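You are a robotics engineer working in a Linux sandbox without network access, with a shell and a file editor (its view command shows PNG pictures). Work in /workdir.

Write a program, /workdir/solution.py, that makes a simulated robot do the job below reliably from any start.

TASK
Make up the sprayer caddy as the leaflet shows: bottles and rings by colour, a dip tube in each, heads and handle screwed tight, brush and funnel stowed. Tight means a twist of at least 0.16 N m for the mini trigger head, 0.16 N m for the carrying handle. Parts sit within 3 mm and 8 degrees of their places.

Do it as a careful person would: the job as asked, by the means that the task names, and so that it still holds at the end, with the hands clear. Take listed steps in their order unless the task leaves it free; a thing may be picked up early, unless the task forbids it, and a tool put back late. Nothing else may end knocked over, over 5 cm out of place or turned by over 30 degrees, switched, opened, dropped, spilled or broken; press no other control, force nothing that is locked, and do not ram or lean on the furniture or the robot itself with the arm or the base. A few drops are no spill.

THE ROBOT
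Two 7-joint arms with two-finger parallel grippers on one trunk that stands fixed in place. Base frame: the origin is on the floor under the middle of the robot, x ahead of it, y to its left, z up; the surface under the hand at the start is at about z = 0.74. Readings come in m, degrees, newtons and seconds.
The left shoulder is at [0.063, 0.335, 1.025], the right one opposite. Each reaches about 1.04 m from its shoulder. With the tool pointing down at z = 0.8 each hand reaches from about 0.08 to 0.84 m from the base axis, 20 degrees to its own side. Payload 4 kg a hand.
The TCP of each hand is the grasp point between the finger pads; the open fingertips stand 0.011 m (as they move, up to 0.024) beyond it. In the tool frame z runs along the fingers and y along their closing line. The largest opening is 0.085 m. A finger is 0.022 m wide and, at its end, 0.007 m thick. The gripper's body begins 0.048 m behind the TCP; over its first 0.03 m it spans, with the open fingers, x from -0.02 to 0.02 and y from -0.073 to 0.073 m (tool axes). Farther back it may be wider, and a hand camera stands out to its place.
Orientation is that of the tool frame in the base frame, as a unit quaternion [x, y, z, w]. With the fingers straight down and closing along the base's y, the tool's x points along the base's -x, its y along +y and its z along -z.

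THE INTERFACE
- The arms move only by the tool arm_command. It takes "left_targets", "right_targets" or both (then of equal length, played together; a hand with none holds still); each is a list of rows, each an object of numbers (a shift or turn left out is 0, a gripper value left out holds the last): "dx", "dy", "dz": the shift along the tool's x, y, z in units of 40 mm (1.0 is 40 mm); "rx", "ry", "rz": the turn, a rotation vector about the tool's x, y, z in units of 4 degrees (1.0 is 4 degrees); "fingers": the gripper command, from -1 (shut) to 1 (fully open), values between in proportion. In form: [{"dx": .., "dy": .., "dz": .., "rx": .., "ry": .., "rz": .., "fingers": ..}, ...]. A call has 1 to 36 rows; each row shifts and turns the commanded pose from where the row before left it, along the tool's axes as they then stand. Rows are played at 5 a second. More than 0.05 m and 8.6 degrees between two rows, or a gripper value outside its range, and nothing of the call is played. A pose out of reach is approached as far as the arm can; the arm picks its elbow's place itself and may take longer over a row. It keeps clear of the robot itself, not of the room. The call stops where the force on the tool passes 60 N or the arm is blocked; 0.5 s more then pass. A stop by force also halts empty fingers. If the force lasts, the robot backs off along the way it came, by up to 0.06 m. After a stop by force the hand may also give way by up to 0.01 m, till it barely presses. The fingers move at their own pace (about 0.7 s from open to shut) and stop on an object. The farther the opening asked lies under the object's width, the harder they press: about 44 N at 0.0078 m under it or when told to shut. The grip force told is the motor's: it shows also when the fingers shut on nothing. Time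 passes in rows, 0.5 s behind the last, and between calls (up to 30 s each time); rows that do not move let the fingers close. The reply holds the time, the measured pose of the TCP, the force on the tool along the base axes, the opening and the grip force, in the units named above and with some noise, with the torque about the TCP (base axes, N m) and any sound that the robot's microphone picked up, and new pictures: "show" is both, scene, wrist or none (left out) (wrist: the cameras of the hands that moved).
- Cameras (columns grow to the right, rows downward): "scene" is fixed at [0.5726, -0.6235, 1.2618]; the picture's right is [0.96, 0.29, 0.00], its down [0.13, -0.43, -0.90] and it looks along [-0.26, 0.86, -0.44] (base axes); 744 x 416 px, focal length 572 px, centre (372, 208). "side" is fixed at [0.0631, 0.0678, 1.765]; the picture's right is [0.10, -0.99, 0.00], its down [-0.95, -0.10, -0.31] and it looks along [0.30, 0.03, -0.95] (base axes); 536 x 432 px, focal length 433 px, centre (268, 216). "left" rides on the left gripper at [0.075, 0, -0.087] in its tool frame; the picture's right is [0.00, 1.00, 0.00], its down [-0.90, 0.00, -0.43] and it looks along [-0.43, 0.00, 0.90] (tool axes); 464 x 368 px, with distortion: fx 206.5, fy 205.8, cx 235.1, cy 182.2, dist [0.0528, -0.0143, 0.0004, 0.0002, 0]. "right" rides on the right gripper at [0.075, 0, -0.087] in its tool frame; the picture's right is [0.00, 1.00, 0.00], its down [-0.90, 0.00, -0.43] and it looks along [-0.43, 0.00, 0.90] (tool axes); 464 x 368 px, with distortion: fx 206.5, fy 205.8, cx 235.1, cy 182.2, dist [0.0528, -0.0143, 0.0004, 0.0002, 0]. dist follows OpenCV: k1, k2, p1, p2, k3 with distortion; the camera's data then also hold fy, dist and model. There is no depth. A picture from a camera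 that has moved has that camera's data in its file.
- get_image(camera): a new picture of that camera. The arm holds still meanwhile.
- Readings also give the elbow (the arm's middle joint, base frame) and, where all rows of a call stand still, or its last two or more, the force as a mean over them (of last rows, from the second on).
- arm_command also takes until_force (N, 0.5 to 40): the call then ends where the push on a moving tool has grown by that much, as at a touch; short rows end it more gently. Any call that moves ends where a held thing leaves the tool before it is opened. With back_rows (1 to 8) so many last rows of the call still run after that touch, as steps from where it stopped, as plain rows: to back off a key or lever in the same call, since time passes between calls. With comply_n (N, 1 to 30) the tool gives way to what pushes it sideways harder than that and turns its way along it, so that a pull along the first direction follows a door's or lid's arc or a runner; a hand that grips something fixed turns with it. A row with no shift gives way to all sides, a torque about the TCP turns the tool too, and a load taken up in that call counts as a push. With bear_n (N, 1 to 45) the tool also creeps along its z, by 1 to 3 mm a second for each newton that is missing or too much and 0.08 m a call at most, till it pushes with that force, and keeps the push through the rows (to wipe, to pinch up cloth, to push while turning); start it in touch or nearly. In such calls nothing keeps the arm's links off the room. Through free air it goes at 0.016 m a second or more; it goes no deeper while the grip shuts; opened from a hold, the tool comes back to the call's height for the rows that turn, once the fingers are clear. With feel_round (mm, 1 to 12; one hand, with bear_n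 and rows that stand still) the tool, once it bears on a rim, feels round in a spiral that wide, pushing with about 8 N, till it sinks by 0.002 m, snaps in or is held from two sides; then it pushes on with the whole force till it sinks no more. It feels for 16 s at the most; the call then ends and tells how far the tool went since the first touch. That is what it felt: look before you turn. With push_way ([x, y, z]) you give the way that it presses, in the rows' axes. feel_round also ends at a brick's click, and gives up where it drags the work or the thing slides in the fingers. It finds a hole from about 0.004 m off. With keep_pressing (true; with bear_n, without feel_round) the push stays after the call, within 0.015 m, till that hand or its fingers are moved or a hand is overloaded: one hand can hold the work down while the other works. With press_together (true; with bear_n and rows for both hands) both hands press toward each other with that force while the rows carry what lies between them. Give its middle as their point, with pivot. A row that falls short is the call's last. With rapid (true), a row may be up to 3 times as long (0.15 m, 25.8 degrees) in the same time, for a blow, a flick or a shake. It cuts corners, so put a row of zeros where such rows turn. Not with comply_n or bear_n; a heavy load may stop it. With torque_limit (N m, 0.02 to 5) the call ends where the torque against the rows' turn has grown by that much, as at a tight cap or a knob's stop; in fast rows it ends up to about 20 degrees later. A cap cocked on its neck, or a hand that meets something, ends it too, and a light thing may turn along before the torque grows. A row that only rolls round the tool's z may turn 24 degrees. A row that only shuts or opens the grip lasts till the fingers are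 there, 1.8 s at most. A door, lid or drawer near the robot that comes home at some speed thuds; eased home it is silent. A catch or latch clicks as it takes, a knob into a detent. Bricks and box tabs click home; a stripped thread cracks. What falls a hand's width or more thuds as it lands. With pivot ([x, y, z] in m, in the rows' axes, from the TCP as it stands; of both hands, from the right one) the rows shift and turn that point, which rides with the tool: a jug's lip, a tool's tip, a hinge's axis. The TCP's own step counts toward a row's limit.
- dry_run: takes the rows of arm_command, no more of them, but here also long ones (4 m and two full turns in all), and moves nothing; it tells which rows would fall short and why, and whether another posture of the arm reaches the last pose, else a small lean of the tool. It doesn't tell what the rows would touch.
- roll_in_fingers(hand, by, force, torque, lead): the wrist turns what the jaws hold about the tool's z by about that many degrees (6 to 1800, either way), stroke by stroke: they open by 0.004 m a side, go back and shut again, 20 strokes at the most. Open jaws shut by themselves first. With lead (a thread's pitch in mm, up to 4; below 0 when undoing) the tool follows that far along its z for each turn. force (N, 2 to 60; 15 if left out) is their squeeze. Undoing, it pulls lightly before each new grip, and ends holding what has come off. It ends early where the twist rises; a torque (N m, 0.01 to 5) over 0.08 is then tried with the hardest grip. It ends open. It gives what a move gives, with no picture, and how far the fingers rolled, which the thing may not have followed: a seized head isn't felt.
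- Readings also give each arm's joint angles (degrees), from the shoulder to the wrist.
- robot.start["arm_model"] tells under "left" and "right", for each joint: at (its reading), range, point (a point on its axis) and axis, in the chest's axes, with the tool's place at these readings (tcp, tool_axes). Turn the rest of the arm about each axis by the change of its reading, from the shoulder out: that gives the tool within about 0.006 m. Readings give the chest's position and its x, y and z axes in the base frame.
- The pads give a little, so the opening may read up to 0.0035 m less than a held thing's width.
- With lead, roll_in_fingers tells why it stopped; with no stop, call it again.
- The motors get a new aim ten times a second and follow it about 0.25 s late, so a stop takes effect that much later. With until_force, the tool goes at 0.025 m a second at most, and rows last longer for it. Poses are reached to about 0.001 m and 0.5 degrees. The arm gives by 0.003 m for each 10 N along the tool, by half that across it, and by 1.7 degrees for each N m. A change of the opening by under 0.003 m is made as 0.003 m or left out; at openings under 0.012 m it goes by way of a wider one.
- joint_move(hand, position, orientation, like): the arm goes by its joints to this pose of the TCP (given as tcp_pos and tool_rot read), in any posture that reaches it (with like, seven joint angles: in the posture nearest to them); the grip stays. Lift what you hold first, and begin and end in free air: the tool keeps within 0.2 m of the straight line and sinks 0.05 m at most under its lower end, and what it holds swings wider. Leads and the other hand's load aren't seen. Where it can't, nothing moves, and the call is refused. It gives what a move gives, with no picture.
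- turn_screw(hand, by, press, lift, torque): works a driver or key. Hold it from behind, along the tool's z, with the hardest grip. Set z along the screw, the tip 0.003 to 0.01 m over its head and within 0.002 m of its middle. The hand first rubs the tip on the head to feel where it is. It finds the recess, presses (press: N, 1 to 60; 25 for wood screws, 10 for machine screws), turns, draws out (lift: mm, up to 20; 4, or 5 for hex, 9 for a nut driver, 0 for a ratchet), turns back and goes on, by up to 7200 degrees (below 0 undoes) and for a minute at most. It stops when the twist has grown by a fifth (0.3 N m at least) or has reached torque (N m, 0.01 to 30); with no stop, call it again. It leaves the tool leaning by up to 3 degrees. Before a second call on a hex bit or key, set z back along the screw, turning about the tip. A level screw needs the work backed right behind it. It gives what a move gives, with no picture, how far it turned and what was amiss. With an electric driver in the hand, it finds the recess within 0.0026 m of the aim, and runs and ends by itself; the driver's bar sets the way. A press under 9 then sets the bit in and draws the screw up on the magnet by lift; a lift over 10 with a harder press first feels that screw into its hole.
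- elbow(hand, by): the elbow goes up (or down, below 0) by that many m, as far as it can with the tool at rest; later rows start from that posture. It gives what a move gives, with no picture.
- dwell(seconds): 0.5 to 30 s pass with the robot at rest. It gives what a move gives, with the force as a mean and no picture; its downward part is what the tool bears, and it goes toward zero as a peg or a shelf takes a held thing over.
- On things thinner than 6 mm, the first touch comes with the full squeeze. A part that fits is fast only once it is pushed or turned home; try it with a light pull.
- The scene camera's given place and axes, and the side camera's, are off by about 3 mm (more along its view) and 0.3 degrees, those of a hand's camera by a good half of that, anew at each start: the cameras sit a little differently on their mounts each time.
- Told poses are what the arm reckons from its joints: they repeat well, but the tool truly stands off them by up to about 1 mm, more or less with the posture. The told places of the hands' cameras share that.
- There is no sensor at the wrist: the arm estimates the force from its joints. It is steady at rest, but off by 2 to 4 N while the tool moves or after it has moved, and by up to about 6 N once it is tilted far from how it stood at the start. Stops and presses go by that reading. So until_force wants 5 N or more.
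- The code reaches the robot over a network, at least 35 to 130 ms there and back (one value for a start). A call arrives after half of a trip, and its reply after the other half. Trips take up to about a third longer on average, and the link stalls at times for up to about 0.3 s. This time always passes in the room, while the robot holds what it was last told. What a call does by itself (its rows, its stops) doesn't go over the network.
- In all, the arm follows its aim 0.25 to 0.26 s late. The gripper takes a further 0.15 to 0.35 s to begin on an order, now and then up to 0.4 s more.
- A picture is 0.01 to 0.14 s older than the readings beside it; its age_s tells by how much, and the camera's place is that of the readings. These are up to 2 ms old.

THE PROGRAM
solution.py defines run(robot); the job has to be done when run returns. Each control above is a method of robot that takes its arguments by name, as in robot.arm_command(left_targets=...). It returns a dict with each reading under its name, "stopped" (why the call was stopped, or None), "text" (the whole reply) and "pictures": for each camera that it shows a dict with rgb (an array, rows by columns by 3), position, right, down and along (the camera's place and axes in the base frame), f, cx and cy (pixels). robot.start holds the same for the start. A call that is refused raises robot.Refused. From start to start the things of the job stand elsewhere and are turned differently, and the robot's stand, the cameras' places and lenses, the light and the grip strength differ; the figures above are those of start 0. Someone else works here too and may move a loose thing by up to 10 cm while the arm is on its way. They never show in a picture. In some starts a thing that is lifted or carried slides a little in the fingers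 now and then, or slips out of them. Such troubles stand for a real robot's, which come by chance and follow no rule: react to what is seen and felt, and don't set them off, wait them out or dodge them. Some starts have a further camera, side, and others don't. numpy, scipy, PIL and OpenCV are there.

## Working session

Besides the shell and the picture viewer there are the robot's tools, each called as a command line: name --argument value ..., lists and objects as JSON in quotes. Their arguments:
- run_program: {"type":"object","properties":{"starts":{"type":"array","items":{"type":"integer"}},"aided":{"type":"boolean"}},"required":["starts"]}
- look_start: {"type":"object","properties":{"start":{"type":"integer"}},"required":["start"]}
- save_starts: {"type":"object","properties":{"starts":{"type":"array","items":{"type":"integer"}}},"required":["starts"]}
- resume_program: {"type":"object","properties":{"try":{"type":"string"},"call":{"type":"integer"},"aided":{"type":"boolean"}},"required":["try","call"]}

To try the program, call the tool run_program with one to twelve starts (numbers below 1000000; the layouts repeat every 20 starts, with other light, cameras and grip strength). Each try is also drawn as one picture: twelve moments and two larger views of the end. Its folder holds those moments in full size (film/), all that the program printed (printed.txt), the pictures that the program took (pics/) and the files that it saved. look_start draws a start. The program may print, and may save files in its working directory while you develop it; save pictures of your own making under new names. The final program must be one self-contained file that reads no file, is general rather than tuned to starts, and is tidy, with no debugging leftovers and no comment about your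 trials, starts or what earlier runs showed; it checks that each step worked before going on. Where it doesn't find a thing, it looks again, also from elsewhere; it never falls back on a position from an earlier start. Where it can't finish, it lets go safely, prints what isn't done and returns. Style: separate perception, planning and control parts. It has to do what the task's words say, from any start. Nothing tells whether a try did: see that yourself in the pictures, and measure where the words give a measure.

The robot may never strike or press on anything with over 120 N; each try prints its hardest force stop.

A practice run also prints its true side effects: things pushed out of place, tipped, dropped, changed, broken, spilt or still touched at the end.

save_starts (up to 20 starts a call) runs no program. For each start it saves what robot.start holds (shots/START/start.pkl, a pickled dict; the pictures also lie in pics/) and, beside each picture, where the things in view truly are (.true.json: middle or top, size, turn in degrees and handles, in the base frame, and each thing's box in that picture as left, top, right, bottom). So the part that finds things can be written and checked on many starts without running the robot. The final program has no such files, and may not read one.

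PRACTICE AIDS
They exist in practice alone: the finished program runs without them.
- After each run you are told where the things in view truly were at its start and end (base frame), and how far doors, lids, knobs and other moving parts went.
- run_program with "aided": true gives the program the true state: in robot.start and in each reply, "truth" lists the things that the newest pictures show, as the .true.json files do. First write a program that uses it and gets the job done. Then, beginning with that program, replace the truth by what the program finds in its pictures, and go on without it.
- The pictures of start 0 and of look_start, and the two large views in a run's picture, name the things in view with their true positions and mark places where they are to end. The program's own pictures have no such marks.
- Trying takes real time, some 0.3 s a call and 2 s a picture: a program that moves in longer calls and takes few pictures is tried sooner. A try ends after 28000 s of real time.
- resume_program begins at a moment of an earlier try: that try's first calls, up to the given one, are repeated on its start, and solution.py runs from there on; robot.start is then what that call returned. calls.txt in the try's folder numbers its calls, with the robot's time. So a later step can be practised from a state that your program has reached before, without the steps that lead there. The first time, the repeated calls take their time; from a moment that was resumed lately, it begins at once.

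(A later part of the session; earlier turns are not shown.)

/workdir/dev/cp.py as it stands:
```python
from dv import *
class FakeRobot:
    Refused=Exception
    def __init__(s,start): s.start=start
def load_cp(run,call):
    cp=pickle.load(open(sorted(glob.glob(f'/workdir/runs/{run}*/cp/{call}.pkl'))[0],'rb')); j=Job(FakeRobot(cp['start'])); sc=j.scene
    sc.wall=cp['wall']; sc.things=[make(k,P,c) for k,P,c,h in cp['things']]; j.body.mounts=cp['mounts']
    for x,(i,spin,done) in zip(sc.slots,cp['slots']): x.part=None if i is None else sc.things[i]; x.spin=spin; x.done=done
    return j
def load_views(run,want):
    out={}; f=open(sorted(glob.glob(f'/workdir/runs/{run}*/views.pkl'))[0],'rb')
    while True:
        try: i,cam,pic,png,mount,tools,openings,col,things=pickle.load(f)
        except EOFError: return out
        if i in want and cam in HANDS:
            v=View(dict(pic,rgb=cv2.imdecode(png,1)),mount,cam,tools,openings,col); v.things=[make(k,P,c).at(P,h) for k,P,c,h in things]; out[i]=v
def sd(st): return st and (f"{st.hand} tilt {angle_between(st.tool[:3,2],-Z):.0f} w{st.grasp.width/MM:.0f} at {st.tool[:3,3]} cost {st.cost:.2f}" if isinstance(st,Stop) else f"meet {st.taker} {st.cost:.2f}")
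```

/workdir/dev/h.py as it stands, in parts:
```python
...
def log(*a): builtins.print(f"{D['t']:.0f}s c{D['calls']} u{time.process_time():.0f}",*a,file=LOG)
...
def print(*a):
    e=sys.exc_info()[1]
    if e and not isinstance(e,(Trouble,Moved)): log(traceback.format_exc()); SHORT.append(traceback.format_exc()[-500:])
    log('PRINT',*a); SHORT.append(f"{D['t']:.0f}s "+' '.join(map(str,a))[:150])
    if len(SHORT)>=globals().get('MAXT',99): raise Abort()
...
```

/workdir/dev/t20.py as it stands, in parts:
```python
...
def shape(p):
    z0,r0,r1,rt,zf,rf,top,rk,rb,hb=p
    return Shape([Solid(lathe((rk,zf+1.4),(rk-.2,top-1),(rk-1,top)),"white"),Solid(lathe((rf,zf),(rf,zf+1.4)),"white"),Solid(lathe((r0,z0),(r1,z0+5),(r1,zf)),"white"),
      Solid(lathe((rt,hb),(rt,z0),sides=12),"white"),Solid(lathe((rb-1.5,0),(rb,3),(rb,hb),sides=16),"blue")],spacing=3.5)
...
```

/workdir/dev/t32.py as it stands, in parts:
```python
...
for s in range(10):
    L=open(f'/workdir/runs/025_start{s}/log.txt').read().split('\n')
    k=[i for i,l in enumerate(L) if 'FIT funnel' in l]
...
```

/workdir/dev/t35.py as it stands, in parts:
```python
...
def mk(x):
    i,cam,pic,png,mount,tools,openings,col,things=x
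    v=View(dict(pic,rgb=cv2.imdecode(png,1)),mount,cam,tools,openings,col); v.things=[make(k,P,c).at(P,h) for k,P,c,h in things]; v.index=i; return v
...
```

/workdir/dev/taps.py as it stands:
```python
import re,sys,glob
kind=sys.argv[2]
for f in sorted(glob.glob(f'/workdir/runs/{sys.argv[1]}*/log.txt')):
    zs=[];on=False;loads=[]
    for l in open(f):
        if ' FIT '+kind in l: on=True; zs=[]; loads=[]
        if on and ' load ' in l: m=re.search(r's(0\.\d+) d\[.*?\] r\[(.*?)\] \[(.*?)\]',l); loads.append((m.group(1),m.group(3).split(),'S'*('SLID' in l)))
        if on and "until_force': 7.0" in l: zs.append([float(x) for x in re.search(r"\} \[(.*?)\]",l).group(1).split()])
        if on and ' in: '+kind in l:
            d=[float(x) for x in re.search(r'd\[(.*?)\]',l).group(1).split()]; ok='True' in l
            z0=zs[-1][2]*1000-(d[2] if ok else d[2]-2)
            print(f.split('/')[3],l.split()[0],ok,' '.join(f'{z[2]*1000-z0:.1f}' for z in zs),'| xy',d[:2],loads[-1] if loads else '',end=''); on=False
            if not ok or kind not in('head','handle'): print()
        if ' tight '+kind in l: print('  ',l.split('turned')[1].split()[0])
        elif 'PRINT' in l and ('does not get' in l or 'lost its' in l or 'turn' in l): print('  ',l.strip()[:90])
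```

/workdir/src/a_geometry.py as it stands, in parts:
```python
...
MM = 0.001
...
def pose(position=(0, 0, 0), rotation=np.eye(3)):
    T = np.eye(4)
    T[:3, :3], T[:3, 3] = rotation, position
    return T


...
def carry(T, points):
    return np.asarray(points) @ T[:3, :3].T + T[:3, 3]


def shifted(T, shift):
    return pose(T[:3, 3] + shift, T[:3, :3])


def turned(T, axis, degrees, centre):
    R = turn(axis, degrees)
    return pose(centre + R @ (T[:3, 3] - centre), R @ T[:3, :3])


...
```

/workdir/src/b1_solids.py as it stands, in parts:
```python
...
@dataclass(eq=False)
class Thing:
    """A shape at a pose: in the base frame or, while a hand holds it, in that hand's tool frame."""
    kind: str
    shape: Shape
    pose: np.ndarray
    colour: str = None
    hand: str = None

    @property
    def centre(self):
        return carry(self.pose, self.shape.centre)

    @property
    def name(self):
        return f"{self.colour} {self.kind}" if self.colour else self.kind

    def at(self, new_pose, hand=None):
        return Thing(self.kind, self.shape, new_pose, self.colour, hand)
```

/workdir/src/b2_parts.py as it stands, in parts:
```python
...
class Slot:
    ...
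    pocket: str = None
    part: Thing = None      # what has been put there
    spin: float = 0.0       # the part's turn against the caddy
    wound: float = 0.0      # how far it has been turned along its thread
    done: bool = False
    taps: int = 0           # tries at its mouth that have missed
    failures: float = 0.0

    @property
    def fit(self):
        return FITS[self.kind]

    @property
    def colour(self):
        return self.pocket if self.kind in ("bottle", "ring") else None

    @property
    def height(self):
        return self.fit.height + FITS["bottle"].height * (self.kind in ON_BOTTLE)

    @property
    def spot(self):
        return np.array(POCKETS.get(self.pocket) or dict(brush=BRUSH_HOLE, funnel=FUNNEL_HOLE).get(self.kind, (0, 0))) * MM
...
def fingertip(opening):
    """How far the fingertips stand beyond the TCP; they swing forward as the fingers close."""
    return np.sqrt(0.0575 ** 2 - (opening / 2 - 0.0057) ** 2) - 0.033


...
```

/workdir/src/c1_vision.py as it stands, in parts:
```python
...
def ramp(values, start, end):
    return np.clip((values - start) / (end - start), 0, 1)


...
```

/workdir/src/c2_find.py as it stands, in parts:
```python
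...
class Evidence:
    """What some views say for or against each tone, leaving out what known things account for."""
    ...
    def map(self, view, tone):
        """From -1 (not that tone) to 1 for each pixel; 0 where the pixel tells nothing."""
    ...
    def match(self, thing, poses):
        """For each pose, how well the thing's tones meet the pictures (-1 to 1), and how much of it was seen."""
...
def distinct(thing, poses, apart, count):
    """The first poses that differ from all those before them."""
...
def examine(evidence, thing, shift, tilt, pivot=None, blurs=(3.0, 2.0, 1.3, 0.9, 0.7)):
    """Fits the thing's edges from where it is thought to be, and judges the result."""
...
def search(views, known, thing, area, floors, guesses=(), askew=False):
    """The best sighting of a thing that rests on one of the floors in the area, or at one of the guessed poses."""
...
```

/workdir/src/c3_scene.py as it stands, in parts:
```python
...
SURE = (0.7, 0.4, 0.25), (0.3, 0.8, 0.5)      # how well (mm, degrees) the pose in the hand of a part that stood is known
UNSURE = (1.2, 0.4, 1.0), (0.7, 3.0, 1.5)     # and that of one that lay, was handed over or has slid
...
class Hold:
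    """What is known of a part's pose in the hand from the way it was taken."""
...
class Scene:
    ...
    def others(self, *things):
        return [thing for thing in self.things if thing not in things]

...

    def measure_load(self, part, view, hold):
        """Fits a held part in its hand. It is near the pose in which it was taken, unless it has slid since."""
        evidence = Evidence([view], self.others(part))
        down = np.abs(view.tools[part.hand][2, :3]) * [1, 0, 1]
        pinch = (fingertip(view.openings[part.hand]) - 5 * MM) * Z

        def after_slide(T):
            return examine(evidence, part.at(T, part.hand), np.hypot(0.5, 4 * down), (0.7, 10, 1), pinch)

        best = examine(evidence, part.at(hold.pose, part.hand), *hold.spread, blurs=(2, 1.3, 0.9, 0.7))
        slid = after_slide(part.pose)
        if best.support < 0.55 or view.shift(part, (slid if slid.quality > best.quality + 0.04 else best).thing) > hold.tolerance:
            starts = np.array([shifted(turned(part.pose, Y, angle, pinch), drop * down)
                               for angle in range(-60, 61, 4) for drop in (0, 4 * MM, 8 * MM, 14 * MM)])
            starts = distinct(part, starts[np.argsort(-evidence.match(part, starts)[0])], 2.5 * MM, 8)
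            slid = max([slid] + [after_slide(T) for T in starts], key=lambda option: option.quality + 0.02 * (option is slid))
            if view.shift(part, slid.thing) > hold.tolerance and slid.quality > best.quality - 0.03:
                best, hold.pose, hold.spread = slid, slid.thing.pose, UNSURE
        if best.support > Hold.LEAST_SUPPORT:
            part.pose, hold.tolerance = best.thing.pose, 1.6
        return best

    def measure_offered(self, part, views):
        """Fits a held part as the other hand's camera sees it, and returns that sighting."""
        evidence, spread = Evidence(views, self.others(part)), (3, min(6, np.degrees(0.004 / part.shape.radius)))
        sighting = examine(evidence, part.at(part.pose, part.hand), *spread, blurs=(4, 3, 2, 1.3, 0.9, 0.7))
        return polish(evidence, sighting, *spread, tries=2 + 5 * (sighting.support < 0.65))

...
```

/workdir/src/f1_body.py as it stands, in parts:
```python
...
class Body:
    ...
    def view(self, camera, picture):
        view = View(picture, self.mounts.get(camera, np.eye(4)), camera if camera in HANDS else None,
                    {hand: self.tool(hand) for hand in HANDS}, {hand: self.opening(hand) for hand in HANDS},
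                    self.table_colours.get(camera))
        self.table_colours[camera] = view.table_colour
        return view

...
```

```bash
cd /workdir; python3 - <<'E'
p='src/b1_solids.py'; s=open(p).read()
if 'class Thing' not in s: p='src/b2_parts.py'; s=open(p).read()
s=s.replace('''    @property
    def name(self):
        return f"{self.colour} {self.kind}"''','''    @property
    def lowest(self):
        return carry(self.pose, self.shape.corners)[:, 2].min()

    @property
    def name(self):
        return f"{self.colour} {self.kind}"''')
open(p,'w').write(s)
E
cd dev; cat > t36.py <<'E'
from t35 import *
for s,over,first,g in B:
    v=mk(g[0][0]); part=[t for t in v.things if t.hand==v.hand][0]
    if part.kind!='handle' or abs(first[2,3])<.1: continue
    for x,tru,tilt,est,was in g[:2]:
        v=mk(x); ev=Evidence([v],[t for t in v.things if t.hand!=v.hand]); pinch=(fingertip(v.openings[part.hand])-5*MM)*Z; t0=time.time()
        best=examine(ev,part.at(first,part.hand),*SURE,blurs=(2,1.3,.9,.7))
        S=[examine(ev,part.at(shifted(turned(first,Y,a,pinch),[dx*MM,0,dz*MM]),part.hand),(2,.5,2),(.7,2,1),pinch,blurs=(2.5,1.2)) for a in range(-24,25,3) for dx,dz in ((0,0),(4,0),(-4,0),(0,4),(0,-4))]
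        S.sort(key=lambda o:-o.weight)
        S=[examine(ev,part.at(T,part.hand),(2,.5,2),(.7,2,1),pinch,blurs=(1.3,.9,.7)) for T in distinct(part,[o.thing.pose for o in S],3*MM,4)]
        S.sort(key=lambda o:-o.weight)
        f=lambda o:f"w{o.weight:.0f} s{o.support:.2f} m{o.match:.2f} {((o.thing.pose[:3,3]-first[:3,3])*1000).round(0)}"
        print(s,v.index,'was'*was,f(best),'||',' | '.join(map(f,S[:3])),f'{time.time()-t0:.1f}')
E
python3 t36.py
```

```text
0 138  w66 s0.73 m0.20 [ 0. -1.  0.] || w64 s0.72 m0.21 [ 0. -1.  0.] | w42 s0.58 m-0.04 [12. -0. -3.] | w35 s0.54 m-0.13 [14.  1. -1.] 1.1
0 139  w63 s0.72 m0.26 [-0. -0.  0.] || w67 s0.74 m0.27 [-1. -0.  1.] | w61 s0.71 m0.26 [ 1. -0. -3.] | w54 s0.65 m0.17 [12. -1. -2.] 1.3
1 137  w38 s0.58 m0.35 [-0.  0. -0.] || w43 s0.60 m0.33 [ 1.  1. -3.] | w27 s0.65 m0.06 [-41.   4.  -3.] | w22 s0.62 m0.10 [-44.   0.  -3.] 1.2
1 139  w40 s0.58 m0.07 [ 0. -0. -1.] || w56 s0.68 m0.06 [ 1. -1. -3.] | w54 s0.66 m0.06 [ 1. -1. -3.] | w50 s0.62 m0.07 [12. -0. -6.] 1.3
2 122  w41 s0.60 m0.42 [-0.  0. -1.] || w60 s0.71 m0.40 [ 1.  0. -5.] | w60 s0.72 m0.40 [ 1.  0. -5.] | w60 s0.72 m0.40 [ 1.  0. -5.] 1.2
2 124 was w55 s0.68 m0.39 [-2. -1. -0.] || w72 s0.77 m0.41 [-1. -2. -4.] | w59 s0.70 m0.34 [-0. -1. -7.] | w58 s0.66 m0.29 [11. -1. -7.] 1.8
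3 122  w54 s0.67 m0.27 [ 0. -1.  0.] || w54 s0.67 m0.27 [ 0. -1.  0.] | w34 s0.53 m0.14 [12. -2. -3.] | w34 s0.69 m0.13 [-41.  -1.   5.] 1.3
3 124  w59 s0.69 m0.32 [-1.  0.  0.] || w60 s0.71 m0.33 [-1.  0.  1.] | w60 s0.70 m0.33 [-1.  0.  1.] | w49 s0.63 m0.32 [11. -1. -2.] 1.6
4 134  w58 s0.70 m0.34 [1. 1. 0.] || w63 s0.72 m0.34 [1. 1. 1.] | w62 s0.72 m0.33 [1. 1. 1.] | w58 s0.72 m0.35 [1. 1. 0.] 1.3
4 136  w63 s0.72 m0.20 [2. 1. 0.] || w60 s0.72 m0.20 [ 2.  1. -0.] | w56 s0.71 m0.20 [ 2.  1. -0.] | w50 s0.64 m0.17 [14.  1. -3.] 1.4
5 134  w51 s0.66 m0.21 [1. 0. 0.] || w62 s0.73 m0.26 [-1.  0.  9.] | w57 s0.71 m0.25 [-1.  0.  7.] | w57 s0.68 m0.07 [11.  0.  7.] 1.1
5 136 was w20 s0.47 m-0.03 [1. 3. 0.] || w75 s0.77 m0.30 [18.  6.  8.] | w71 s0.76 m0.29 [18.  6.  8.] | w58 s0.67 m0.25 [20.  6. -1.] 1.2
5 148  w59 s0.70 m0.36 [-0. -0. -0.] || w63 s0.72 m0.34 [ 0. -0. -1.] | w61 s0.72 m0.35 [-1. -0.  2.] | w51 s0.62 m-0.06 [25.  2. -6.] 1.1
5 150 was w62 s0.72 m0.24 [-0. -0. -0.] || w63 s0.70 m0.22 [11. -0. -1.] | w59 s0.73 m0.23 [-1. -0.  2.] | w58 s0.68 m0.20 [11. -0. -1.] 1.2
5 160  w62 s0.73 m0.40 [0. 1. 0.] || w66 s0.76 m0.40 [-0.  1.  3.] | w65 s0.75 m0.40 [-1.  1.  3.] | w39 s0.57 m0.24 [12.  1. -0.] 1.1
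5 162 was w69 s0.77 m0.23 [-2.  1.  0.] || w74 s0.79 m0.21 [-2.  1.  1.] | w74 s0.79 m0.22 [-2.  1.  1.] | w73 s0.78 m0.21 [-2.  1.  1.] 1.2
6 142  w54 s0.66 m0.12 [0. 0. 0.] || w55 s0.67 m0.12 [-0.  0.  1.] | w55 s0.67 m0.11 [0. 0. 0.] | w55 s0.67 m0.11 [-0.  0.  1.] 1.1
6 144 was w41 s0.59 m0.25 [2. 1. 0.] || w43 s0.59 m0.27 [2. 1. 2.] | w42 s0.58 m0.20 [13.  2. -1.] | w40 s0.59 m0.27 [2. 1. 2.] 1.2
7 184  w49 s0.65 m0.35 [-0.  0. -0.] || w60 s0.72 m0.31 [-1.  0.  3.] | w59 s0.71 m0.29 [-1.  0.  2.] | w58 s0.71 m0.32 [-1.  0.  3.] 1.1
7 186 was w60 s0.70 m0.25 [-3.  1.  0.] || w63 s0.73 m0.23 [-4.  1.  1.] | w63 s0.73 m0.24 [-4.  1.  1.] | w63 s0.69 m0.15 [ 9. -0. -2.] 1.2
8 162  w59 s0.69 m0.35 [2. 1. 0.] || w63 s0.73 m0.28 [ 3.  1. -5.] | w58 s0.69 m0.35 [2. 1. 0.] | w53 s0.63 m0.32 [ 3.  1. -4.] 1.1
8 164  w71 s0.77 m0.34 [0. 1. 0.] || w75 s0.78 m0.32 [0. 1. 1.] | w75 s0.78 m0.33 [0. 1. 1.] | w60 s0.68 m0.25 [ 8.  1. -1.] 1.3
9 229  w60 s0.70 m0.02 [-1.  1. -0.] || w56 s0.70 m0.02 [-1.  1. -1.] | w53 s0.67 m0.02 [-2.  1.  3.] | w52 s0.66 m-0.01 [-0.  1. -2.] 1.3
9 231 was w62 s0.73 m0.00 [-1.  0.  0.] || w66 s0.75 m0.01 [-1.  0.  2.] | w59 s0.70 m-0.03 [ 0.  0. -4.] | w56 s0.67 m0.00 [-1.  0. -1.] 1.3
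9 238  w40 s0.59 m0.41 [ 0.  0. -1.] || w59 s0.70 m0.38 [ 1.  1. -3.] | w59 s0.70 m0.38 [ 1.  1. -3.] | w30 s0.52 m0.09 [13.  2. -7.] 1.2
9 244 was w33 s0.55 m0.32 [-2.  1. -0.] || w56 s0.67 m0.31 [-1.  1. -4.] | w56 s0.67 m0.31 [-1.  1. -4.] | w40 s0.56 m0.32 [ 8.  1. -6.] 1.4
```

```bash
cd /workdir; python3 - <<'E'
p='src/c3_scene.py'; s=open(p).read()
a=s.index('    def measure_load'); b=s.index('    def measure_offered')
s=s[:a]+'''    def measure_load(self, part, view, hold):
        """Fits a held part in its hand. It is near the pose in which it was taken, unless it has slid since."""
        evidence = Evidence([view], self.others(part))
        down = np.abs(view.tools[part.hand][2, :3]) * [1, 0, 1]
        pinch = (fingertip(view.openings[part.hand]) - 5 * MM) * Z

        def refit(T, shift=(2, 0.5, 2), tilt=(0.7, 3, 1), blurs=(2, 1.3, 0.9, 0.7)):
            return examine(evidence, part.at(T, part.hand), shift, tilt, pinch, blurs)

        best = examine(evidence, part.at(hold.pose, part.hand), *hold.spread, blurs=(2, 1.3, 0.9, 0.7))
        slid = refit(part.pose, np.hypot(0.5, 4 * down), (0.7, 10, 1), (3, 2, 1.3, 0.9, 0.7))
        if best.support < 0.6 or view.shift(part, (slid if slid.quality > best.quality + 0.04 else best).thing) > hold.tolerance:
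            starts = np.array([shifted(turned(part.pose, Y, angle, pinch), 4.5 * MM * way)
                               for angle in range(-72, 73, 4) for way in (0 * X, X, -X, Z, -Z, 2.2 * down)])
            rough = [refit(T, blurs=(2.5, 1.2)) for T in starts[np.argsort(-evidence.match(part, starts)[0])[:70]]]
            starts = [option.thing.pose for option in sorted(rough, key=lambda option: -option.weight)]
            slid = max([slid] + [refit(T) for T in distinct(part, starts, 2.5 * MM, 5)],
                       key=lambda option: option.weight - 0.06 * best.edges * ramp(view.shift(part, option.thing), 2.5, 5))
            shift = view.shift(part, slid.thing)
            if shift > hold.tolerance and slid.weight > best.weight + best.edges * np.interp(shift, [2.5, 5], [-0.02, 0.06]):
                best, hold.pose, hold.spread = slid, slid.thing.pose, UNSURE
        if best.support > Hold.LEAST_SUPPORT:
            part.pose, hold.tolerance = best.thing.pose, 1.6
        return best

'''+s[b:]
open(p,'w').write(s)
E
cd dev; (python3 t35.py v handle > /tmp/a.txt &  python3 t35.py v bottle ring tube funnel brush head 2>&1 | grep '\*\|rms\|w ' | cut -c1-230; wait); cut -c1-250 /tmp/a.txt
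```

```text
7 v21 yellow bottle | s0.62 px1.5 [ 1.7  1.3 -0.5] t0/0 | s0.62 px1.6 [ 2.   0.5 -0.2] t0/0
bottle 78 rms [ 1.02  0.6   0.41 20.36  0.  ] >2mm 7 slid 0.0 0.36s
ring 80 rms [0.59 0.7  0.35 0.44 0.  ] >2mm 0 slid 0.0 0.12s
6 v85 tube        | s0.69 px0.4 [-0.8 -0.2  0.4] t0/0 | s0.75 px1.9*w [-0.8  0.3 -1.5] t1/0
6 v91 tube        | s0.68 px1.1 [-0.5  0.1  0.4] t0/0 | s0.75 px1.6w [-1.7 -0.4 -0. ] t0/0
9 v172 tube        | s0.76 px0.7 [0.6 0.6 0.5] t0/0 | s0.76 px2.5*w [ 0.2  0.4 -0.6] t1/0 | s0.73 px0.1 [ 0.  -0.1 -0.7] t0/1
tube 79 rms [1.09 0.86 0.42 0.42 0.16] >2mm 10 slid 2.0 0.23s
0 v144 funnel      | s0.68 px0.6 [-0.4 -2.7  0.2] t1/1 | s0.88 px2.3*w [-0.2 -1.   0.3] t1/1
3 v131 funnel      | s0.64 px3.9w [ 0.7 -0.9  1.5] t64/64 | s0.69 px0.6 [ 1.1 -1.5  0.9] t1/1
funnel 19 rms [1.08 1.19 0.73 0.47 0.23] >2mm 2 slid 1.0 0.38s
brush 20 rms [1.62 1.07 0.39 0.64 0.  ] >2mm 7 slid 0.0 0.26s
0 v98 head        | s0.89 px0.8 [ 0.5 -0.6 -0.3] | s0.76 px1.8* [-0.5  0.8 -0.5]
0 v118 head        | s0.83 px2.9 [2.1 0.7 1.8] | s0.80 px0.4 [-0.7  0.1  0.5] | s0.76 px0.7w [ 1.2 -0.4 -0.9] | s0.76 px1.0 [-0.3  0.4  0.3]
2 v111 head        | s0.86 px1.7 [-1.8  0.7 -0.4] t65/65 | s0.85 px1.7*w [ 0.3 -0.3  0.6] t0/1
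3 v87 head        | s0.53 px1.6w [ 0.6  0.3 -1.8]
3 v90 head        | s0.84 px1.9 [-0.2  0.9 -0.8] | s0.83 px2.3*w [0.9 0.3 1.1]
3 v112 head        | s0.80 px1.3 [-0.4 -1.   2.2] t72/72 | s0.71 px1.9* [-1.9 -0.   2. ] t1/1
4 v108 head        | s0.83 px0.8 [-1.1 -0.2  0.9] t76/76 | s0.74 px1.7w [-1.6  0.1  2.4] t1/1
5 v110 head        | s0.78 px2.3 [0.6 1.4 0.7] t24/24 | s0.80 px2.2*w [1.4 0.1 1.1] t0/1
5 v124 head        | s0.77 px2.1 [ 0.2 -1.2 -0.6] | s0.77 px2.6*w [ 1.2  1.6 -0.3]
7 v93 head        | s0.73 px1.0 [-0.4 -0.3 -0.7] | s0.69 px2.5* [ 1.1 -0.7  0.4] | s0.61 px0.5 [ 0.8  0.1 -0.2] | s0.74 px1.7* [-2.  -0.   0.3] | s0.75 px0.6 [-0.  -0.1  0.1]
7 v106 head        | s0.80 px0.9 [ 2.1 -0.8  1.8] t75/75 | s0.73 px2.3*w [ 0.1  0.9 -0. ] t6/1 | s0.70 px0.5 [0.  1.2 0. ] t0/7
7 v116 head        | s0.77 px1.0 [-0.5 -0.4 -0.1] | s0.83 px2.3*w [0.6 1.7 0.2]
9 v194 head        | s0.79 px1.1 [-2.2 -0.6  2. ] | s0.71 px2.7*w [ 0.1 -1.1  0.5] | s0.69 px0.8 [ 0.1 -0.   0.2] | s0.69 px0.7 [-0.2  0.2 -0.3]
9 v202 head        | s0.66 px22.4*w [-11.4  -1.1  10.3]
9 v221 head        | s0.77 px2.8 [0.9 0.8 0.4] t45/45 | s0.72 px2.2*w [-0.7  1.6  0.2] t0/7
head 120 rms [1.22 0.76 1.1  2.16 0.4 ] >2mm 6 slid 5.0 0.30s
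1 v132 handle      | s0.86 px4.0w [0.5 0.5 5.5] | s0.81 px2.8*w [ 0.6 -1.3  1.9]
2 v122 handle      | s0.60 px1.1 [-0.3  0.1 -0.5] | s0.78 px2.2*w [-0.5 -1.7 -2.6] | s0.76 px0.4 [ 0.7  0.1 -0.6]
4 v124 handle      | s0.70 px1.0 [-0.4 -0.4 -1.6] | s0.69 px2.6*w [1.2 0.4 0.3]
4 v134 handle      | s0.72 px1.4 [0.7 0.6 0.8] | s0.73 px1.6* [ 1.5  0.7 -1.6] | s0.73 px0.2 [-0.4  0.1  0.4]
5 v134 handle      | s0.70 px1.6 [0.6 0.3 1.3] | s0.76 px11.7*w [17.5  5.7  6.5] | s0.74 px0.5 [ 0.7 -0.4 -0.6]
5 v148 handle      | s0.73 px1.1 [-0.2 -0.3 -0.3] | s0.72 px1.8*w [-0.5 -0.1  2. ] | s0.71 px0.2 [ 0.1 -0.1  0.4] | s0.76 px0.3 [ 0.3 -0.4  0.1] | s0.74 px0.8 [ 1.  -0.8 -1. ]
5 v160 handle      | s0.73 px0.6 [0.1 0.5 0. ] | s0.79 px1.7*w [-2.6  0.7  1. ]
6 v142 handle      | s0.66 px1.9 [-0.1  0.2  0.8] | s0.59 px2.1*w [1.9 1.2 1.1]
7 v181 handle      | s0.73 px16.2*w [ 8.6 -1.6  5.2]
7 v184 handle      | s0.72 px2.0 [-1.   0.4  2.2] | s0.73 px3.5*w [-2.8  0.7 -0.9] | s0.72 px0.2 [ 0.3  0.1 -0.3]
9 v229 handle      | s0.70 px1.2 [-0.8  1.2 -0.4] | s0.74 px2.1*w [-0.6 -0.9  2.6] | s0.74 px0.5 [-0.6 -0.3  1.2] | s0.71 px0.9 [ 1.2 -1.1 -0.3] | s0.72 px2.2*w [ 3.2 -0.3  0.4]
9 v238 handle      | s0.59 px1.6 [ 0.2  0.5 -0.6] | s0.67 px2.7*w [-1.3  0.7 -3. ] | s0.69 px0.4 [-0.4  0.1  0.2]
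handle 55 rms [nan nan nan nan nan] >2mm 0 slid 0.0 0.52s/workdir/dev/t35.py:21: RuntimeWarning: Mean of empty slice.
  E=np.array(E).reshape(-1,5); print(kind,n,'rms',np.sqrt((E**2).mean(0)).round(2),'>2mm',(np.abs(E[:,:3]).max(1)>2).sum(),'slid',E[:,4].sum(),f'{(time.time()-t0)/n:.2f}s')
numpy/_core/_methods.py:136: RuntimeWarning: invalid value encountered in divide
  ret = um.true_divide(
```

View /workdir/v/m.png

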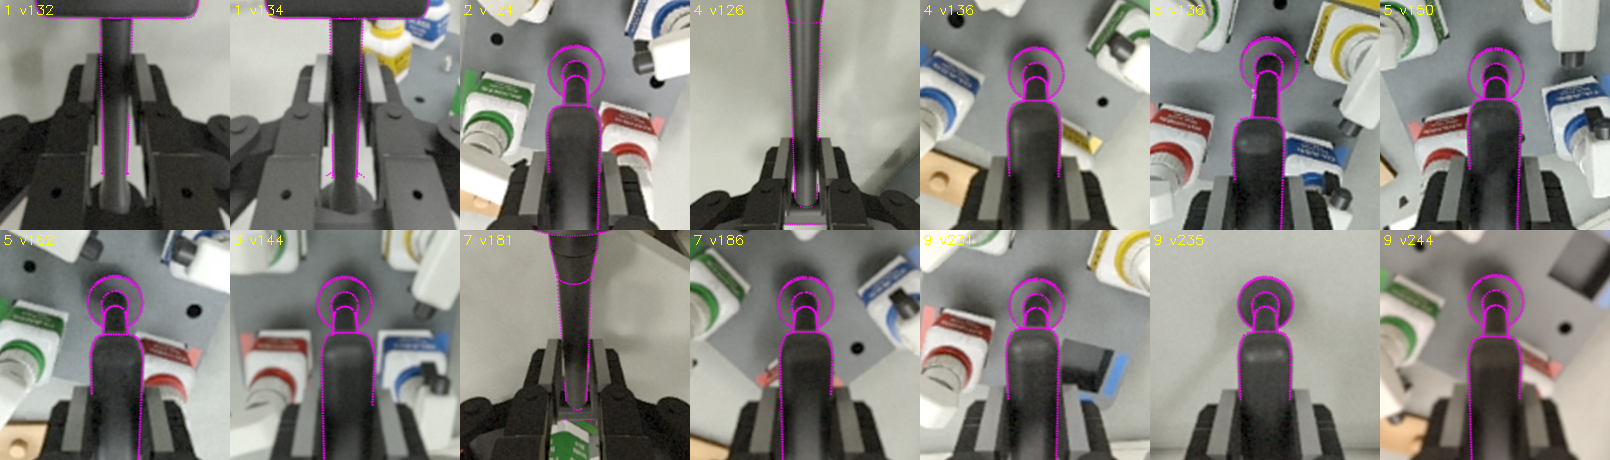

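```bash
cd /workdir; python3 dev/taps.py 025 handle | cut -c1-200; python3 dev/taps.py 025 head | cut -c1-200; cat dev/crit.py | head -50
```

```text
025_start0 1462s True 1.0 | xy [-0.3, -0.7] ('0.73', ['-0.6', '-0.3', '155.9'], '')   1080
025_start1 1334s True 9.3 -2.9 | xy [0.4, -0.2] ('0.58', ['0.2', '-0.4', '155.1'], '')   1085
025_start2 1289s True -0.1 | xy [0.1, 1.6] ('0.76', ['0.2', '-1.6', '151.3'], '')   1083
025_start3 1318s True -0.1 | xy [-1.4, 1.3] ('0.70', ['-1.', '0.2', '156.'], '')   1084
025_start4 1457s True 1.7 | xy [-1.1, 1.0] ('0.72', ['1.6', '1.2', '155.5'], '')   1088
025_start5 1544s False 15.3 15.4 15.3 15.5 15.5 15.6 15.4 | xy [-0.1, 1.4] ('0.73', ['11.2', '-0.5', '154.8'], '')
025_start5 1596s False 15.7 15.8 15.9 15.6 16.1 15.7 16.0 | xy [1.7, -0.1] ('0.74', ['12.5', '-1.2', '154.7'], '')
025_start5 1670s True 16.2 4.5 | xy [-1.9, 1.8] ('0.78', ['-2.1', '1.2', '155.3'], 'S')   1084
025_start6 1333s True -0.5 | xy [-0.2, -0.4] ('0.59', ['1.6', '1.4', '157.6'], 'S')   1084
025_start7 1980s True 0.4 | xy [-0.4, 0.1] ('0.72', ['-3.3', '1.2', '156.1'], '')   1084
   1319s c792 u77 PRINT Trouble: the left hand lost its grip.
025_start8 1541s True 13.7 1.8 | xy [-0.6, 0.9] ('0.77', ['-0.3', '1.3', '156.1'], '')   1084
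025_start9 1731s False 15.4 15.2 15.3 15.4 15.3 15.3 15.2 | xy [-0.2, 0.9] ('0.70', ['9.4', '0.1', '156.6'], '')
025_start9 1771s False 15.8 15.9 15.7 16.0 16.0 15.9 15.8 | xy [0.8, 0.6] ('0.71', ['11.3', '-0.8', '155.9'], '')
025_start9 1891s True -0.2 | xy [0.1, -0.4] ('0.69', ['-1.3', '1.3', '152.1'], '')   1084
025_start0 721s True 1.1 | xy [0.5, -0.1] ('0.73', ['-5.8', '0.5', '55.1'], '')   752
025_start0 862s True 7.3 7.7 1.4 | xy [-0.3, -0.0] ('0.74', ['-0.4', '0.3', '53.1'], '')   751
025_start0 1061s True 2.3 | xy [0.0, 0.1] ('0.81', ['-0.5', '0.', '51.9'], '')   754
025_start0 1240s False 9.0 9.0 4.0 3.7 4.0 4.0 4.1 4.0 4.0 4.0 4.0 3.9 4.2 | xy [1.0, 0.2] ('0.61', ['1.9', '0.7', '53.8'], '')
025_start0 1302s False 29.1 28.6 28.8 28.7 28.6 28.9 28.6 28.7 28.7 28.5 28.8 28.9 28.8 | xy [1.5, 1.2] ('0.74', ['2.8', '1.1', '55.7'], '')
025_start1 668s True 0.9 | xy [0.6, -0.4] ('0.65', ['0.4', '-0.5', '53.3'], '')   728
025_start1 859s True 0.5 | xy [0.6, 0.0] ('0.74', ['-0.', '-1.1', '53.4'], '')   765
025_start1 1026s True 1.1 | xy [1.1, -0.5] ('0.75', ['-0.4', '-0.6', '53.3'], '')   721
025_start1 1151s True 1.1 | xy [0.6, 0.0] ('0.63', ['-0.1', '-0.2', '53.6'], '')   729
025_start2 676s True 0.6 | xy [0.3, -0.3] ('0.71', ['0.3', '0.8', '53.6'], '')   724
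025_start2 798s True 0.7 | xy [0.2, -0.0] ('0.71', ['-0.', '-0.5', '53.1'], '')   762
025_start2 953s True 7.6 6.5 5.9 5.9 0.5 | xy [1.0, 0.2] ('0.79', ['1.5', '-0.9', '53.2'], '')   729
025_start2 1112s True 6.1 0.6 | xy [1.0, 0.6] ('0.82', ['0.3', '-0.4', '51.2'], 'S')   725
025_start3 724s True 7.6 5.4 0.8 | xy [-0.5, -0.3] ('0.82', ['0.7', '1.1', '53.9'], 'S')   761
025_start3 858s True 6.0 0.6 | xy [-0.6, 0.3] ('0.69', ['-0.2', '0.', '53.4'], '')   759
025_start3 993s True 5.3 5.4 5.5 0.4 | xy [-0.6, -0.4] ('0.63', ['-0.2', '-0.2', '53.7'], '')   763
025_start3 1159s True 8.6 1.8 | xy [0.8, 0.7] ('0.68', ['0.2', '0.3', '54.4'], '')   725
025_start4 695s True 2.3 | xy [0.1, 0.0] ('0.73', ['-1.7', '-0.1', '53.4'], '')   761
025_start4 866s True 1.7 | xy [0.2, -0.4] ('0.82', ['1.4', '-0.1', '53.4'], '')   721
025_start4 1052s True 10.1 10.2 10.3 9.7 10.0 10.1 8.3 2.9 | xy [2.0, -0.4] ('0.74', ['0.', '0.2', '52.5'], 'S')   751
025_start4 1221s True 1.5 | xy [0.4, 0.1] ('0.83', ['-0.2', '-0.1', '53.5'], '')   763
025_start5 673s True 8.5 7.9 8.5 1.6 | xy [-0.9, 0.1] ('0.85', ['0.9', '-0.3', '51.3'], '')   766
025_start5 830s True 0.9 | xy [0.0, 0.7] ('0.79', ['0.3', '-0.2', '53.5'], '')   753
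025_start5 1000s True 6.6 1.7 | xy [-0.2, 0.7] ('0.79', ['-2.2', '0.1', '52.7'], 'S')   740
025_start5 1215s True 7.2 7.1 7.9 1.1 | xy [0.6, 1.0] ('0.76', ['1.3', '0.3', '52.6'], 'S')   762
025_start6 697s True 1.7 | xy [0.1, 0.2] ('0.73', ['-1.2', '-0.9', '53.5'], '')   725
025_start6 832s True 6.3 0.8 | xy [-0.3, -0.1] ('0.64', ['0.9', '0.7', '53.5'], '')   763
025_start6 1002s True 1.2 | xy [0.7, -0.9] ('0.77', ['-2.3', '-0.1', '53.5'], '')   721
025_start6 1172s True 0.9 | xy [0.5, -0.2] ('0.74', ['-1.6', '0.3', '52.9'], '')   755
025_start7 802s False 8.1 7.8 9.6 7.7 7.8 9.5 7.7 6.7 8.0 9.2 9.7 9.1 9.7 | xy [1.0, 1.3] ('0.66', ['1.6', '-0.9', '52.5'], '')
025_start7 843s True 6.4 6.6 8.2 6.6 6.5 6.5 1.6 | xy [-0.9, 1.3] ('0.77', ['-0.4', '-1.1', '53.'], '')   749
025_start7 1004s True 2.7 | xy [1.3, -0.4] ('0.71', ['3.1', '-0.3', '52.1'], '')   844
025_start7 1210s True 0.1 | xy [0.6, -0.7] ('0.83', ['0.3', '1.3', '53.5'], 'S')   725
025_start7 1331s True 1.0 | xy [0.1, -0.1] ('0.70', ['1.1', '0.1', '53.4'], '')   757
025_start8 671s True 1.3 | xy [0.1, -0.6] ('0.83', ['0.4', '0.4', '53.'], '')   721
025_start8 817s True 1.2 | xy [0.0, -0.0] ('0.81', ['-0.9', '0.6', '52.5'], '')   753
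025_start8 986s False 5.5 7.3 5.6 5.5 5.5 5.5 6.9 7.1 7.3 7.1 7.3 7.1 5.6 | xy [1.6, -0.6] ('0.73', ['-0.', '-0.8', '52.9'], '')
025_start8 1046s False 7.4 7.9 9.8 7.9 9.8 9.2 9.6 9.6 9.3 9.8 9.4 9.8 9.5 | xy [1.9, -2.5] ('0.67', ['0.9', '-0.4', '53.1'], '')
025_start8 1111s True 0.6 | xy [-0.6, -0.1] ('0.74', ['-0.4', '0.1', '53.'], '')   771
025_start8 1294s True 7.8 7.6 -3.1 | xy [1.9, -2.0] ('0.79', ['-0.4', '0.3', '53.8'], '')   1319s c792 u77 PRINT Trouble: the left hand lost its grip.
025_start9 1084s True 6.0 7.1 7.8 0.9 | xy [-0.7, -0.7] ('0.73', ['-2.2', '-1.5', '55.7'], '')   763
025_start9 1278s True 7.5 2.1 | xy [-0.6, 0.9] ('0.77', ['4.8', '0.8', '50.3'], '')   771
025_start9 1463s True 7.3 6.6 7.5 6.6 2.2 | xy [-0.4, 1.1] ('0.72', ['1.7', '-1.5', '52.4'], 'S')   1055
import re,sys,glob
import numpy as np
S=[]
for f in sorted(glob.glob('/workdir/runs/02[5-9]*/log.txt')):
    W=[]
    for l in open(f):
        if ' FIT ' in l: W=[]
        m=re.search(r'wind ([\d.]+) twist (\S+) w(\S+)',l)
        if m: W.append(tuple(map(float,m.groups())))
        if ' tight ' in l:
            kind=l.split(' tight ')[1].split()[0]; whole=720 if kind=='head' else 1080
            idle=np.median([w[1] for w in W if w[0]<whole-58]); E=np.array([(w[0]-whole,w[1]-idle,(w[2]-W[0][2])>.00015) for w in W if w[0]>whole-55])
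            S.append((f.split('/')[3],kind,E,np.array([w[2]-W[0][2] for w in W if w[0]<whole-58])))
print('early pry',[ (s[0],s[3]) for s in S if abs(s[3]).max()>.00015])
free=np.concatenate([s[2][s[2][:,0]<s[2][-1,0]-55,1] for s in S]); print('free noise',free.mean(),free.std(),free.max(),len(free))
def fit(E):
    best=None
    for a in np.arange(E[-1,0]-70,E[-1,0],.5):
        for k in np.arange(.008,.04,.001):
            m=np.minimum(np.maximum(0,E[:,0]-a)*k,.6); r=E[:,1]-m; b=r.sum()/(len(r)+3); c=((r-b)**2).sum()+3*b*b
            if best is None or c<best[0]: best=(c,a,k,b)
    return best
F=[fit(s[2]) if s[1]=='head' else None for s in S]
print('slopes',np.sort([round(f[2],3) for f in F if f])); print('bias',np.std([f[3] for f in F if f]))
for n,w,th in((2,0,.4),(3,0,.28),(3,.1,.33),(3,.1,.36),(3,.1,.39),(4,.1,.33),(4,.1,.36),(3,.15,.4),(4,.15,.38),(4,.15,.41)):
    T=[];sv=[]
    for s,f in zip(S,F):
        if not f: continue
        E=s[2]; e=E[:,1]+w*E[:,2]; k=next((k for k in range(n-1,len(e)) if e[k-n+1:k+1].mean()>th or e[k]>.7),len(e)-1)
        T.append((E[k,0]-f[1])*f[2]); sv.append(E[-1,0]-E[k,0])
    print(n,w,th,'tau',np.sort(T)[:5].round(2),np.median(T).round(2),'saved',np.mean(sv).round(1),[round(v) for v,s in zip(sv,[s for s in S if s[1]=='head']) if s[2][-1,0]>50 and s[2][-1,0]<60])
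```

```bash
cd /workdir/dev; cat > t37.py <<'E'
import re,glob,sys,numpy as np
for f in sorted(glob.glob(f'/workdir/runs/{sys.argv[1]}*/log.txt')):
    on=False
    for l in open(f):
        m=re.search(r'\. arm_c \w \d+ (\{.*\})? *\[(.*?)\] F \[(.*?)\]',l)
        if m: z=float(m[2].split()[2]); F=float(m[3].split(',')[2])
        if ' in: head True' in l: on=True; z0=z; h=float(re.search(r'd\[(.*?)\]',l)[1].split()[2]); out=f"{f.split('/')[3][4:]} {l.split()[0]} h{h} F{F}:"; n=0; F0=F
        m=re.search(r'wind ([\d.]+) ',l)
        if on and m and n<4: n+=1; a=float(m[1]); out+=f" {a:.0f}:{(z-z0)*1000+a/120:.1f}(F{F:.0f})"
        if on and (' tight ' in l or 'PRINT' in l): print(out,'end',f"{a:.0f}:{(z-z0)*1000:.1f}"); on=False
E
python3 t37.py 025
```

```text
start0 721s h1.1 F5.9: 40:-0.5(F12) 290:-0.7(F14) 320:-0.6(F12) 510:-0.8(F12) end 510:-8.7
start0 862s h1.4 F0.7: 40:-0.4(F12) 200:-0.5(F13) 380:-0.9(F12) 560:-1.3(F15) end 560:-7.9
start0 1061s h2.3 F2.0: 40:-0.2(F12) 210:-0.2(F14) 390:0.1(F11) 570:0.5(F9) end 570:-6.3
start1 668s h0.9 F9.3: 40:-0.2(F10) 290:-0.6(F12) 340:-0.8(F13) 520:-1.2(F12) end 520:-10.1
start1 859s h0.5 F1.5: 40:-0.3(F12) 290:-0.9(F14) 330:-1.2(F12) 509:-1.1(F12) end 509:-9.4
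start1 1026s h1.1 F2.5: 40:-0.5(F13) 260:-0.7(F12) 430:-1.4(F13) 610:-1.4(F12) end 610:-7.6
start1 1151s h1.1 F2.7: 40:-0.2(F13) 240:-0.6(F13) 420:-0.6(F14) 600:-0.8(F10) end 600:-9.9
start2 676s h0.6 F5.0: 40:-0.2(F12) 290:-0.7(F12) 320:-0.8(F11) 490:-1.9(F14) end 490:-8.8
start2 798s h0.7 F0.9: 40:-0.2(F16) 230:-0.1(F12) 410:-0.3(F11) 590:-1.1(F12) end 590:-8.6
start2 953s h0.5 F5.5: 40:0.0(F12) 290:-1.0(F10) 320:-1.0(F12) 500:-1.4(F10) end 500:-8.6
start2 1112s h0.6 F5.5: 40:-0.2(F12) 240:-0.6(F12) 420:-1.2(F14) 599:-1.4(F12) end 599:-8.1
start3 724s h0.8 F2.3: 40:-0.4(F14) 290:-1.0(F12) 340:-1.1(F13) 520:-2.9(F12) end 520:-11.5
start3 858s h0.6 F3.1: 40:-0.2(F12) 290:-0.4(F10) 320:-0.4(F14) 500:0.1(F12) end 500:-7.0
start3 993s h0.4 F4.7: 40:-0.1(F12) 290:-0.4(F12) 480:-1.4(F12) 649:-2.3(F12) end 649:-9.4
start3 1159s h1.8 F1.0: 40:-0.2(F12) 230:-0.5(F12) 410:-0.6(F13) 590:-1.5(F10) end 590:-7.8
start4 695s h2.3 F-0.1: 40:-0.7(F14) 230:-1.1(F13) 410:-2.2(F11) 590:-3.1(F12) end 590:-11.7
start4 866s h1.7 F0.7: 40:-0.4(F12) 290:-1.0(F13) 330:-1.2(F11) 510:-2.3(F13) end 510:-11.0
start4 1052s h2.9 F0.9: 40:-0.2(F12) 180:-0.5(F12) 370:-0.3(F12) 550:0.2(F13) end 550:-8.3
start4 1221s h1.5 F1.5: 40:-0.6(F12) 290:-1.5(F14) 330:-1.5(F13) 510:-1.7(F12) end 510:-11.4
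start5 673s h1.6 F0.5: 40:-0.6(F11) 290:-0.7(F12) 340:-1.0(F12) 520:-1.3(F12) end 520:-9.5
start5 830s h0.9 F7.3: 40:-0.2(F11) 290:-0.8(F12) 330:-0.8(F14) 510:-1.2(F12) end 510:-8.0
start5 1000s h1.7 F1.8: 40:-0.2(F11) 290:-1.0(F11) 320:-1.1(F11) 500:-1.1(F13) end 500:-9.8
start5 1215s h1.1 F7.2: 40:-0.1(F12) 220:-0.8(F13) 400:-1.6(F12) 580:-2.3(F12) end 580:-9.1
start6 697s h1.7 F2.4: 40:-0.8(F12) 290:-1.0(F14) 340:-1.1(F13) 345:-1.3(F3) end 345:-8.9
start6 832s h0.8 F2.4: 40:-0.2(F12) 290:-0.9(F13) 330:-1.1(F12) 510:-0.4(F12) end 510:-8.7
start6 1002s h1.2 F8.3: 40:-0.4(F9) 290:-1.5(F12) 330:-1.7(F12) 510:-2.5(F12) end 510:-10.1
start6 1172s h0.9 F2.8: 40:-0.2(F13) 230:-1.0(F11) 420:-1.3(F12) 610:-1.5(F12) end 610:-10.5
start7 843s h1.6 F2.5: 40:-0.4(F11) 290:-1.1(F12) 460:-2.0(F11) 640:-2.5(F12) end 640:-10.1
start7 1004s h2.7 F-1.3: 40:-0.1(F13) 180:-1.3(F11) 370:-1.6(F12) 550:-1.4(F13) end 550:-9.8
start7 1210s h0.1 F3.5: 40:-0.3(F12) 289:-1.6(F12) 320:-1.4(F12) 500:-1.4(F12) end 500:-7.6
start7 1331s h1.0 F-2.0: 40:-0.6(F12) 210:-0.8(F12) 390:-1.7(F12) 570:-2.3(F13) end 570:-10.5
start8 671s h1.3 F1.5: 40:-0.2(F12) 290:-0.5(F13) 340:-0.5(F12) 520:-0.9(F13) end 520:-8.3
start8 817s h1.2 F1.3: 40:-0.4(F13) 290:-0.4(F12) 320:-0.5(F13) 510:-0.6(F12) end 510:-7.1
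start8 1111s h0.6 F6.3: 40:-0.2(F12) 170:-0.8(F13) 360:-0.6(F13) 540:-1.4(F10) end 540:-8.0
start8 1294s h-3.1 F2.3: 40:-4.9(F11) 270:-35.1(F-0) end 270:7.0
start9 1084s h0.9 F3.2: 40:-0.6(F12) 290:-0.8(F13) 330:-0.8(F13) 510:-0.6(F11) end 510:-8.5
start9 1278s h2.1 F1.6: 40:-0.2(F11) 290:-0.6(F12) 330:-0.7(F14) 510:-0.6(F11) end 510:-8.1
start9 1463s h2.2 F1.0: 40:0.2(F12) 290:1.9(F12) 329:2.3(F11) 509:2.5(F12) end 509:-10.9
```

```bash
cd /workdir; grep -H "recheck caddy" runs/025*/log.txt | sed 's#runs/025_##; s#/log.txt##; s# c[0-9]* u[0-9]* # #' | awk '{for(i=1;i<=NF;i++){if($i ~ /^s[01]\./)s=substr($i,2)+0}; if (s<0.56) print}' | cut -c1-150; grep -c "recheck caddy" runs/025*/log.txt | tr '\n' ' '
```

```text
start0:274s  recheck caddy True m-0.50 s0.00 d[0. 0. 0.] r[0. 0. 0.] truth-est [-0.4  0.2  0. ] tilt 0 v34 
start0:423s  recheck caddy True m-0.50 s0.00 d[0. 0. 0.] r[0. 0. 0.] truth-est [ 1.6 -0.2  0. ] tilt 0 v55 
start2:618s  recheck caddy True m-0.50 s0.00 d[0. 0. 0.] r[0. 0. 0.] truth-est [1.4 2.  0. ] tilt 0 v85 
start4:637s  recheck caddy True m-0.50 s0.29 d[0. 0. 0.] r[0. 0. 0.] truth-est [-1.  -0.4  0. ] tilt 0 v85 
start5:1083s  recheck caddy True m-0.32 s0.38 d[0. 0. 0.] r[0. 0. 0.] truth-est [15.5 11.7  0. ] tilt 0 v113 
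start6:928s  recheck caddy True m-0.50 s0.00 d[0. 0. 0.] r[0. 0. 0.] truth-est [-0.2 -0.3  0. ] tilt 0 v113 
start8:1213s  recheck caddy True m-0.59 s0.26 d[0. 0. 0.] r[0. 0. 0.] truth-est [ 7.3 16.4  0. ] tilt 0 v117 
start8:1278s  recheck caddy True m-0.59 s0.15 d[0. 0. 0.] r[0. 0. 0.] truth-est [ 7.3 16.4  0. ] tilt 0 v124 
start8:1281s  recheck caddy True m-0.58 s0.22 d[0. 0. 0.] r[0. 0. 0.] truth-est [ 7.3 16.4  0. ] tilt 0 v125 
start8:1339s  recheck caddy False m-0.72 s0.15 d[0. 0. 0.] r[0. 0. 0.] truth-est [29.3 36.4  0. ] tilt 0 v131 ov146
start9:1372s  recheck caddy True m-0.28 s0.54 d[14.2 10.3  0. ] r[  0.  -0. -11.] truth-est [ 0.6 -0.   0. ] tilt 0 v214 
start9:1850s  recheck caddy False m-0.33 s0.53 d[0. 0. 0.] r[0. 0. 0.] truth-est [0.8 0.5 0. ] tilt 0 v239 ov184
runs/025_start0/log.txt:60 runs/025_start1/log.txt:59 runs/025_start2/log.txt:58 runs/025_start3/log.txt:59 runs/025_start4/log.txt:62 runs/025_start5/log.txt:72 runs/025_start6/log.txt:66 runs/025_start7/log.txt:67 runs/025_start8/log.txt:71 runs/025_start9/log.txt:57 
```

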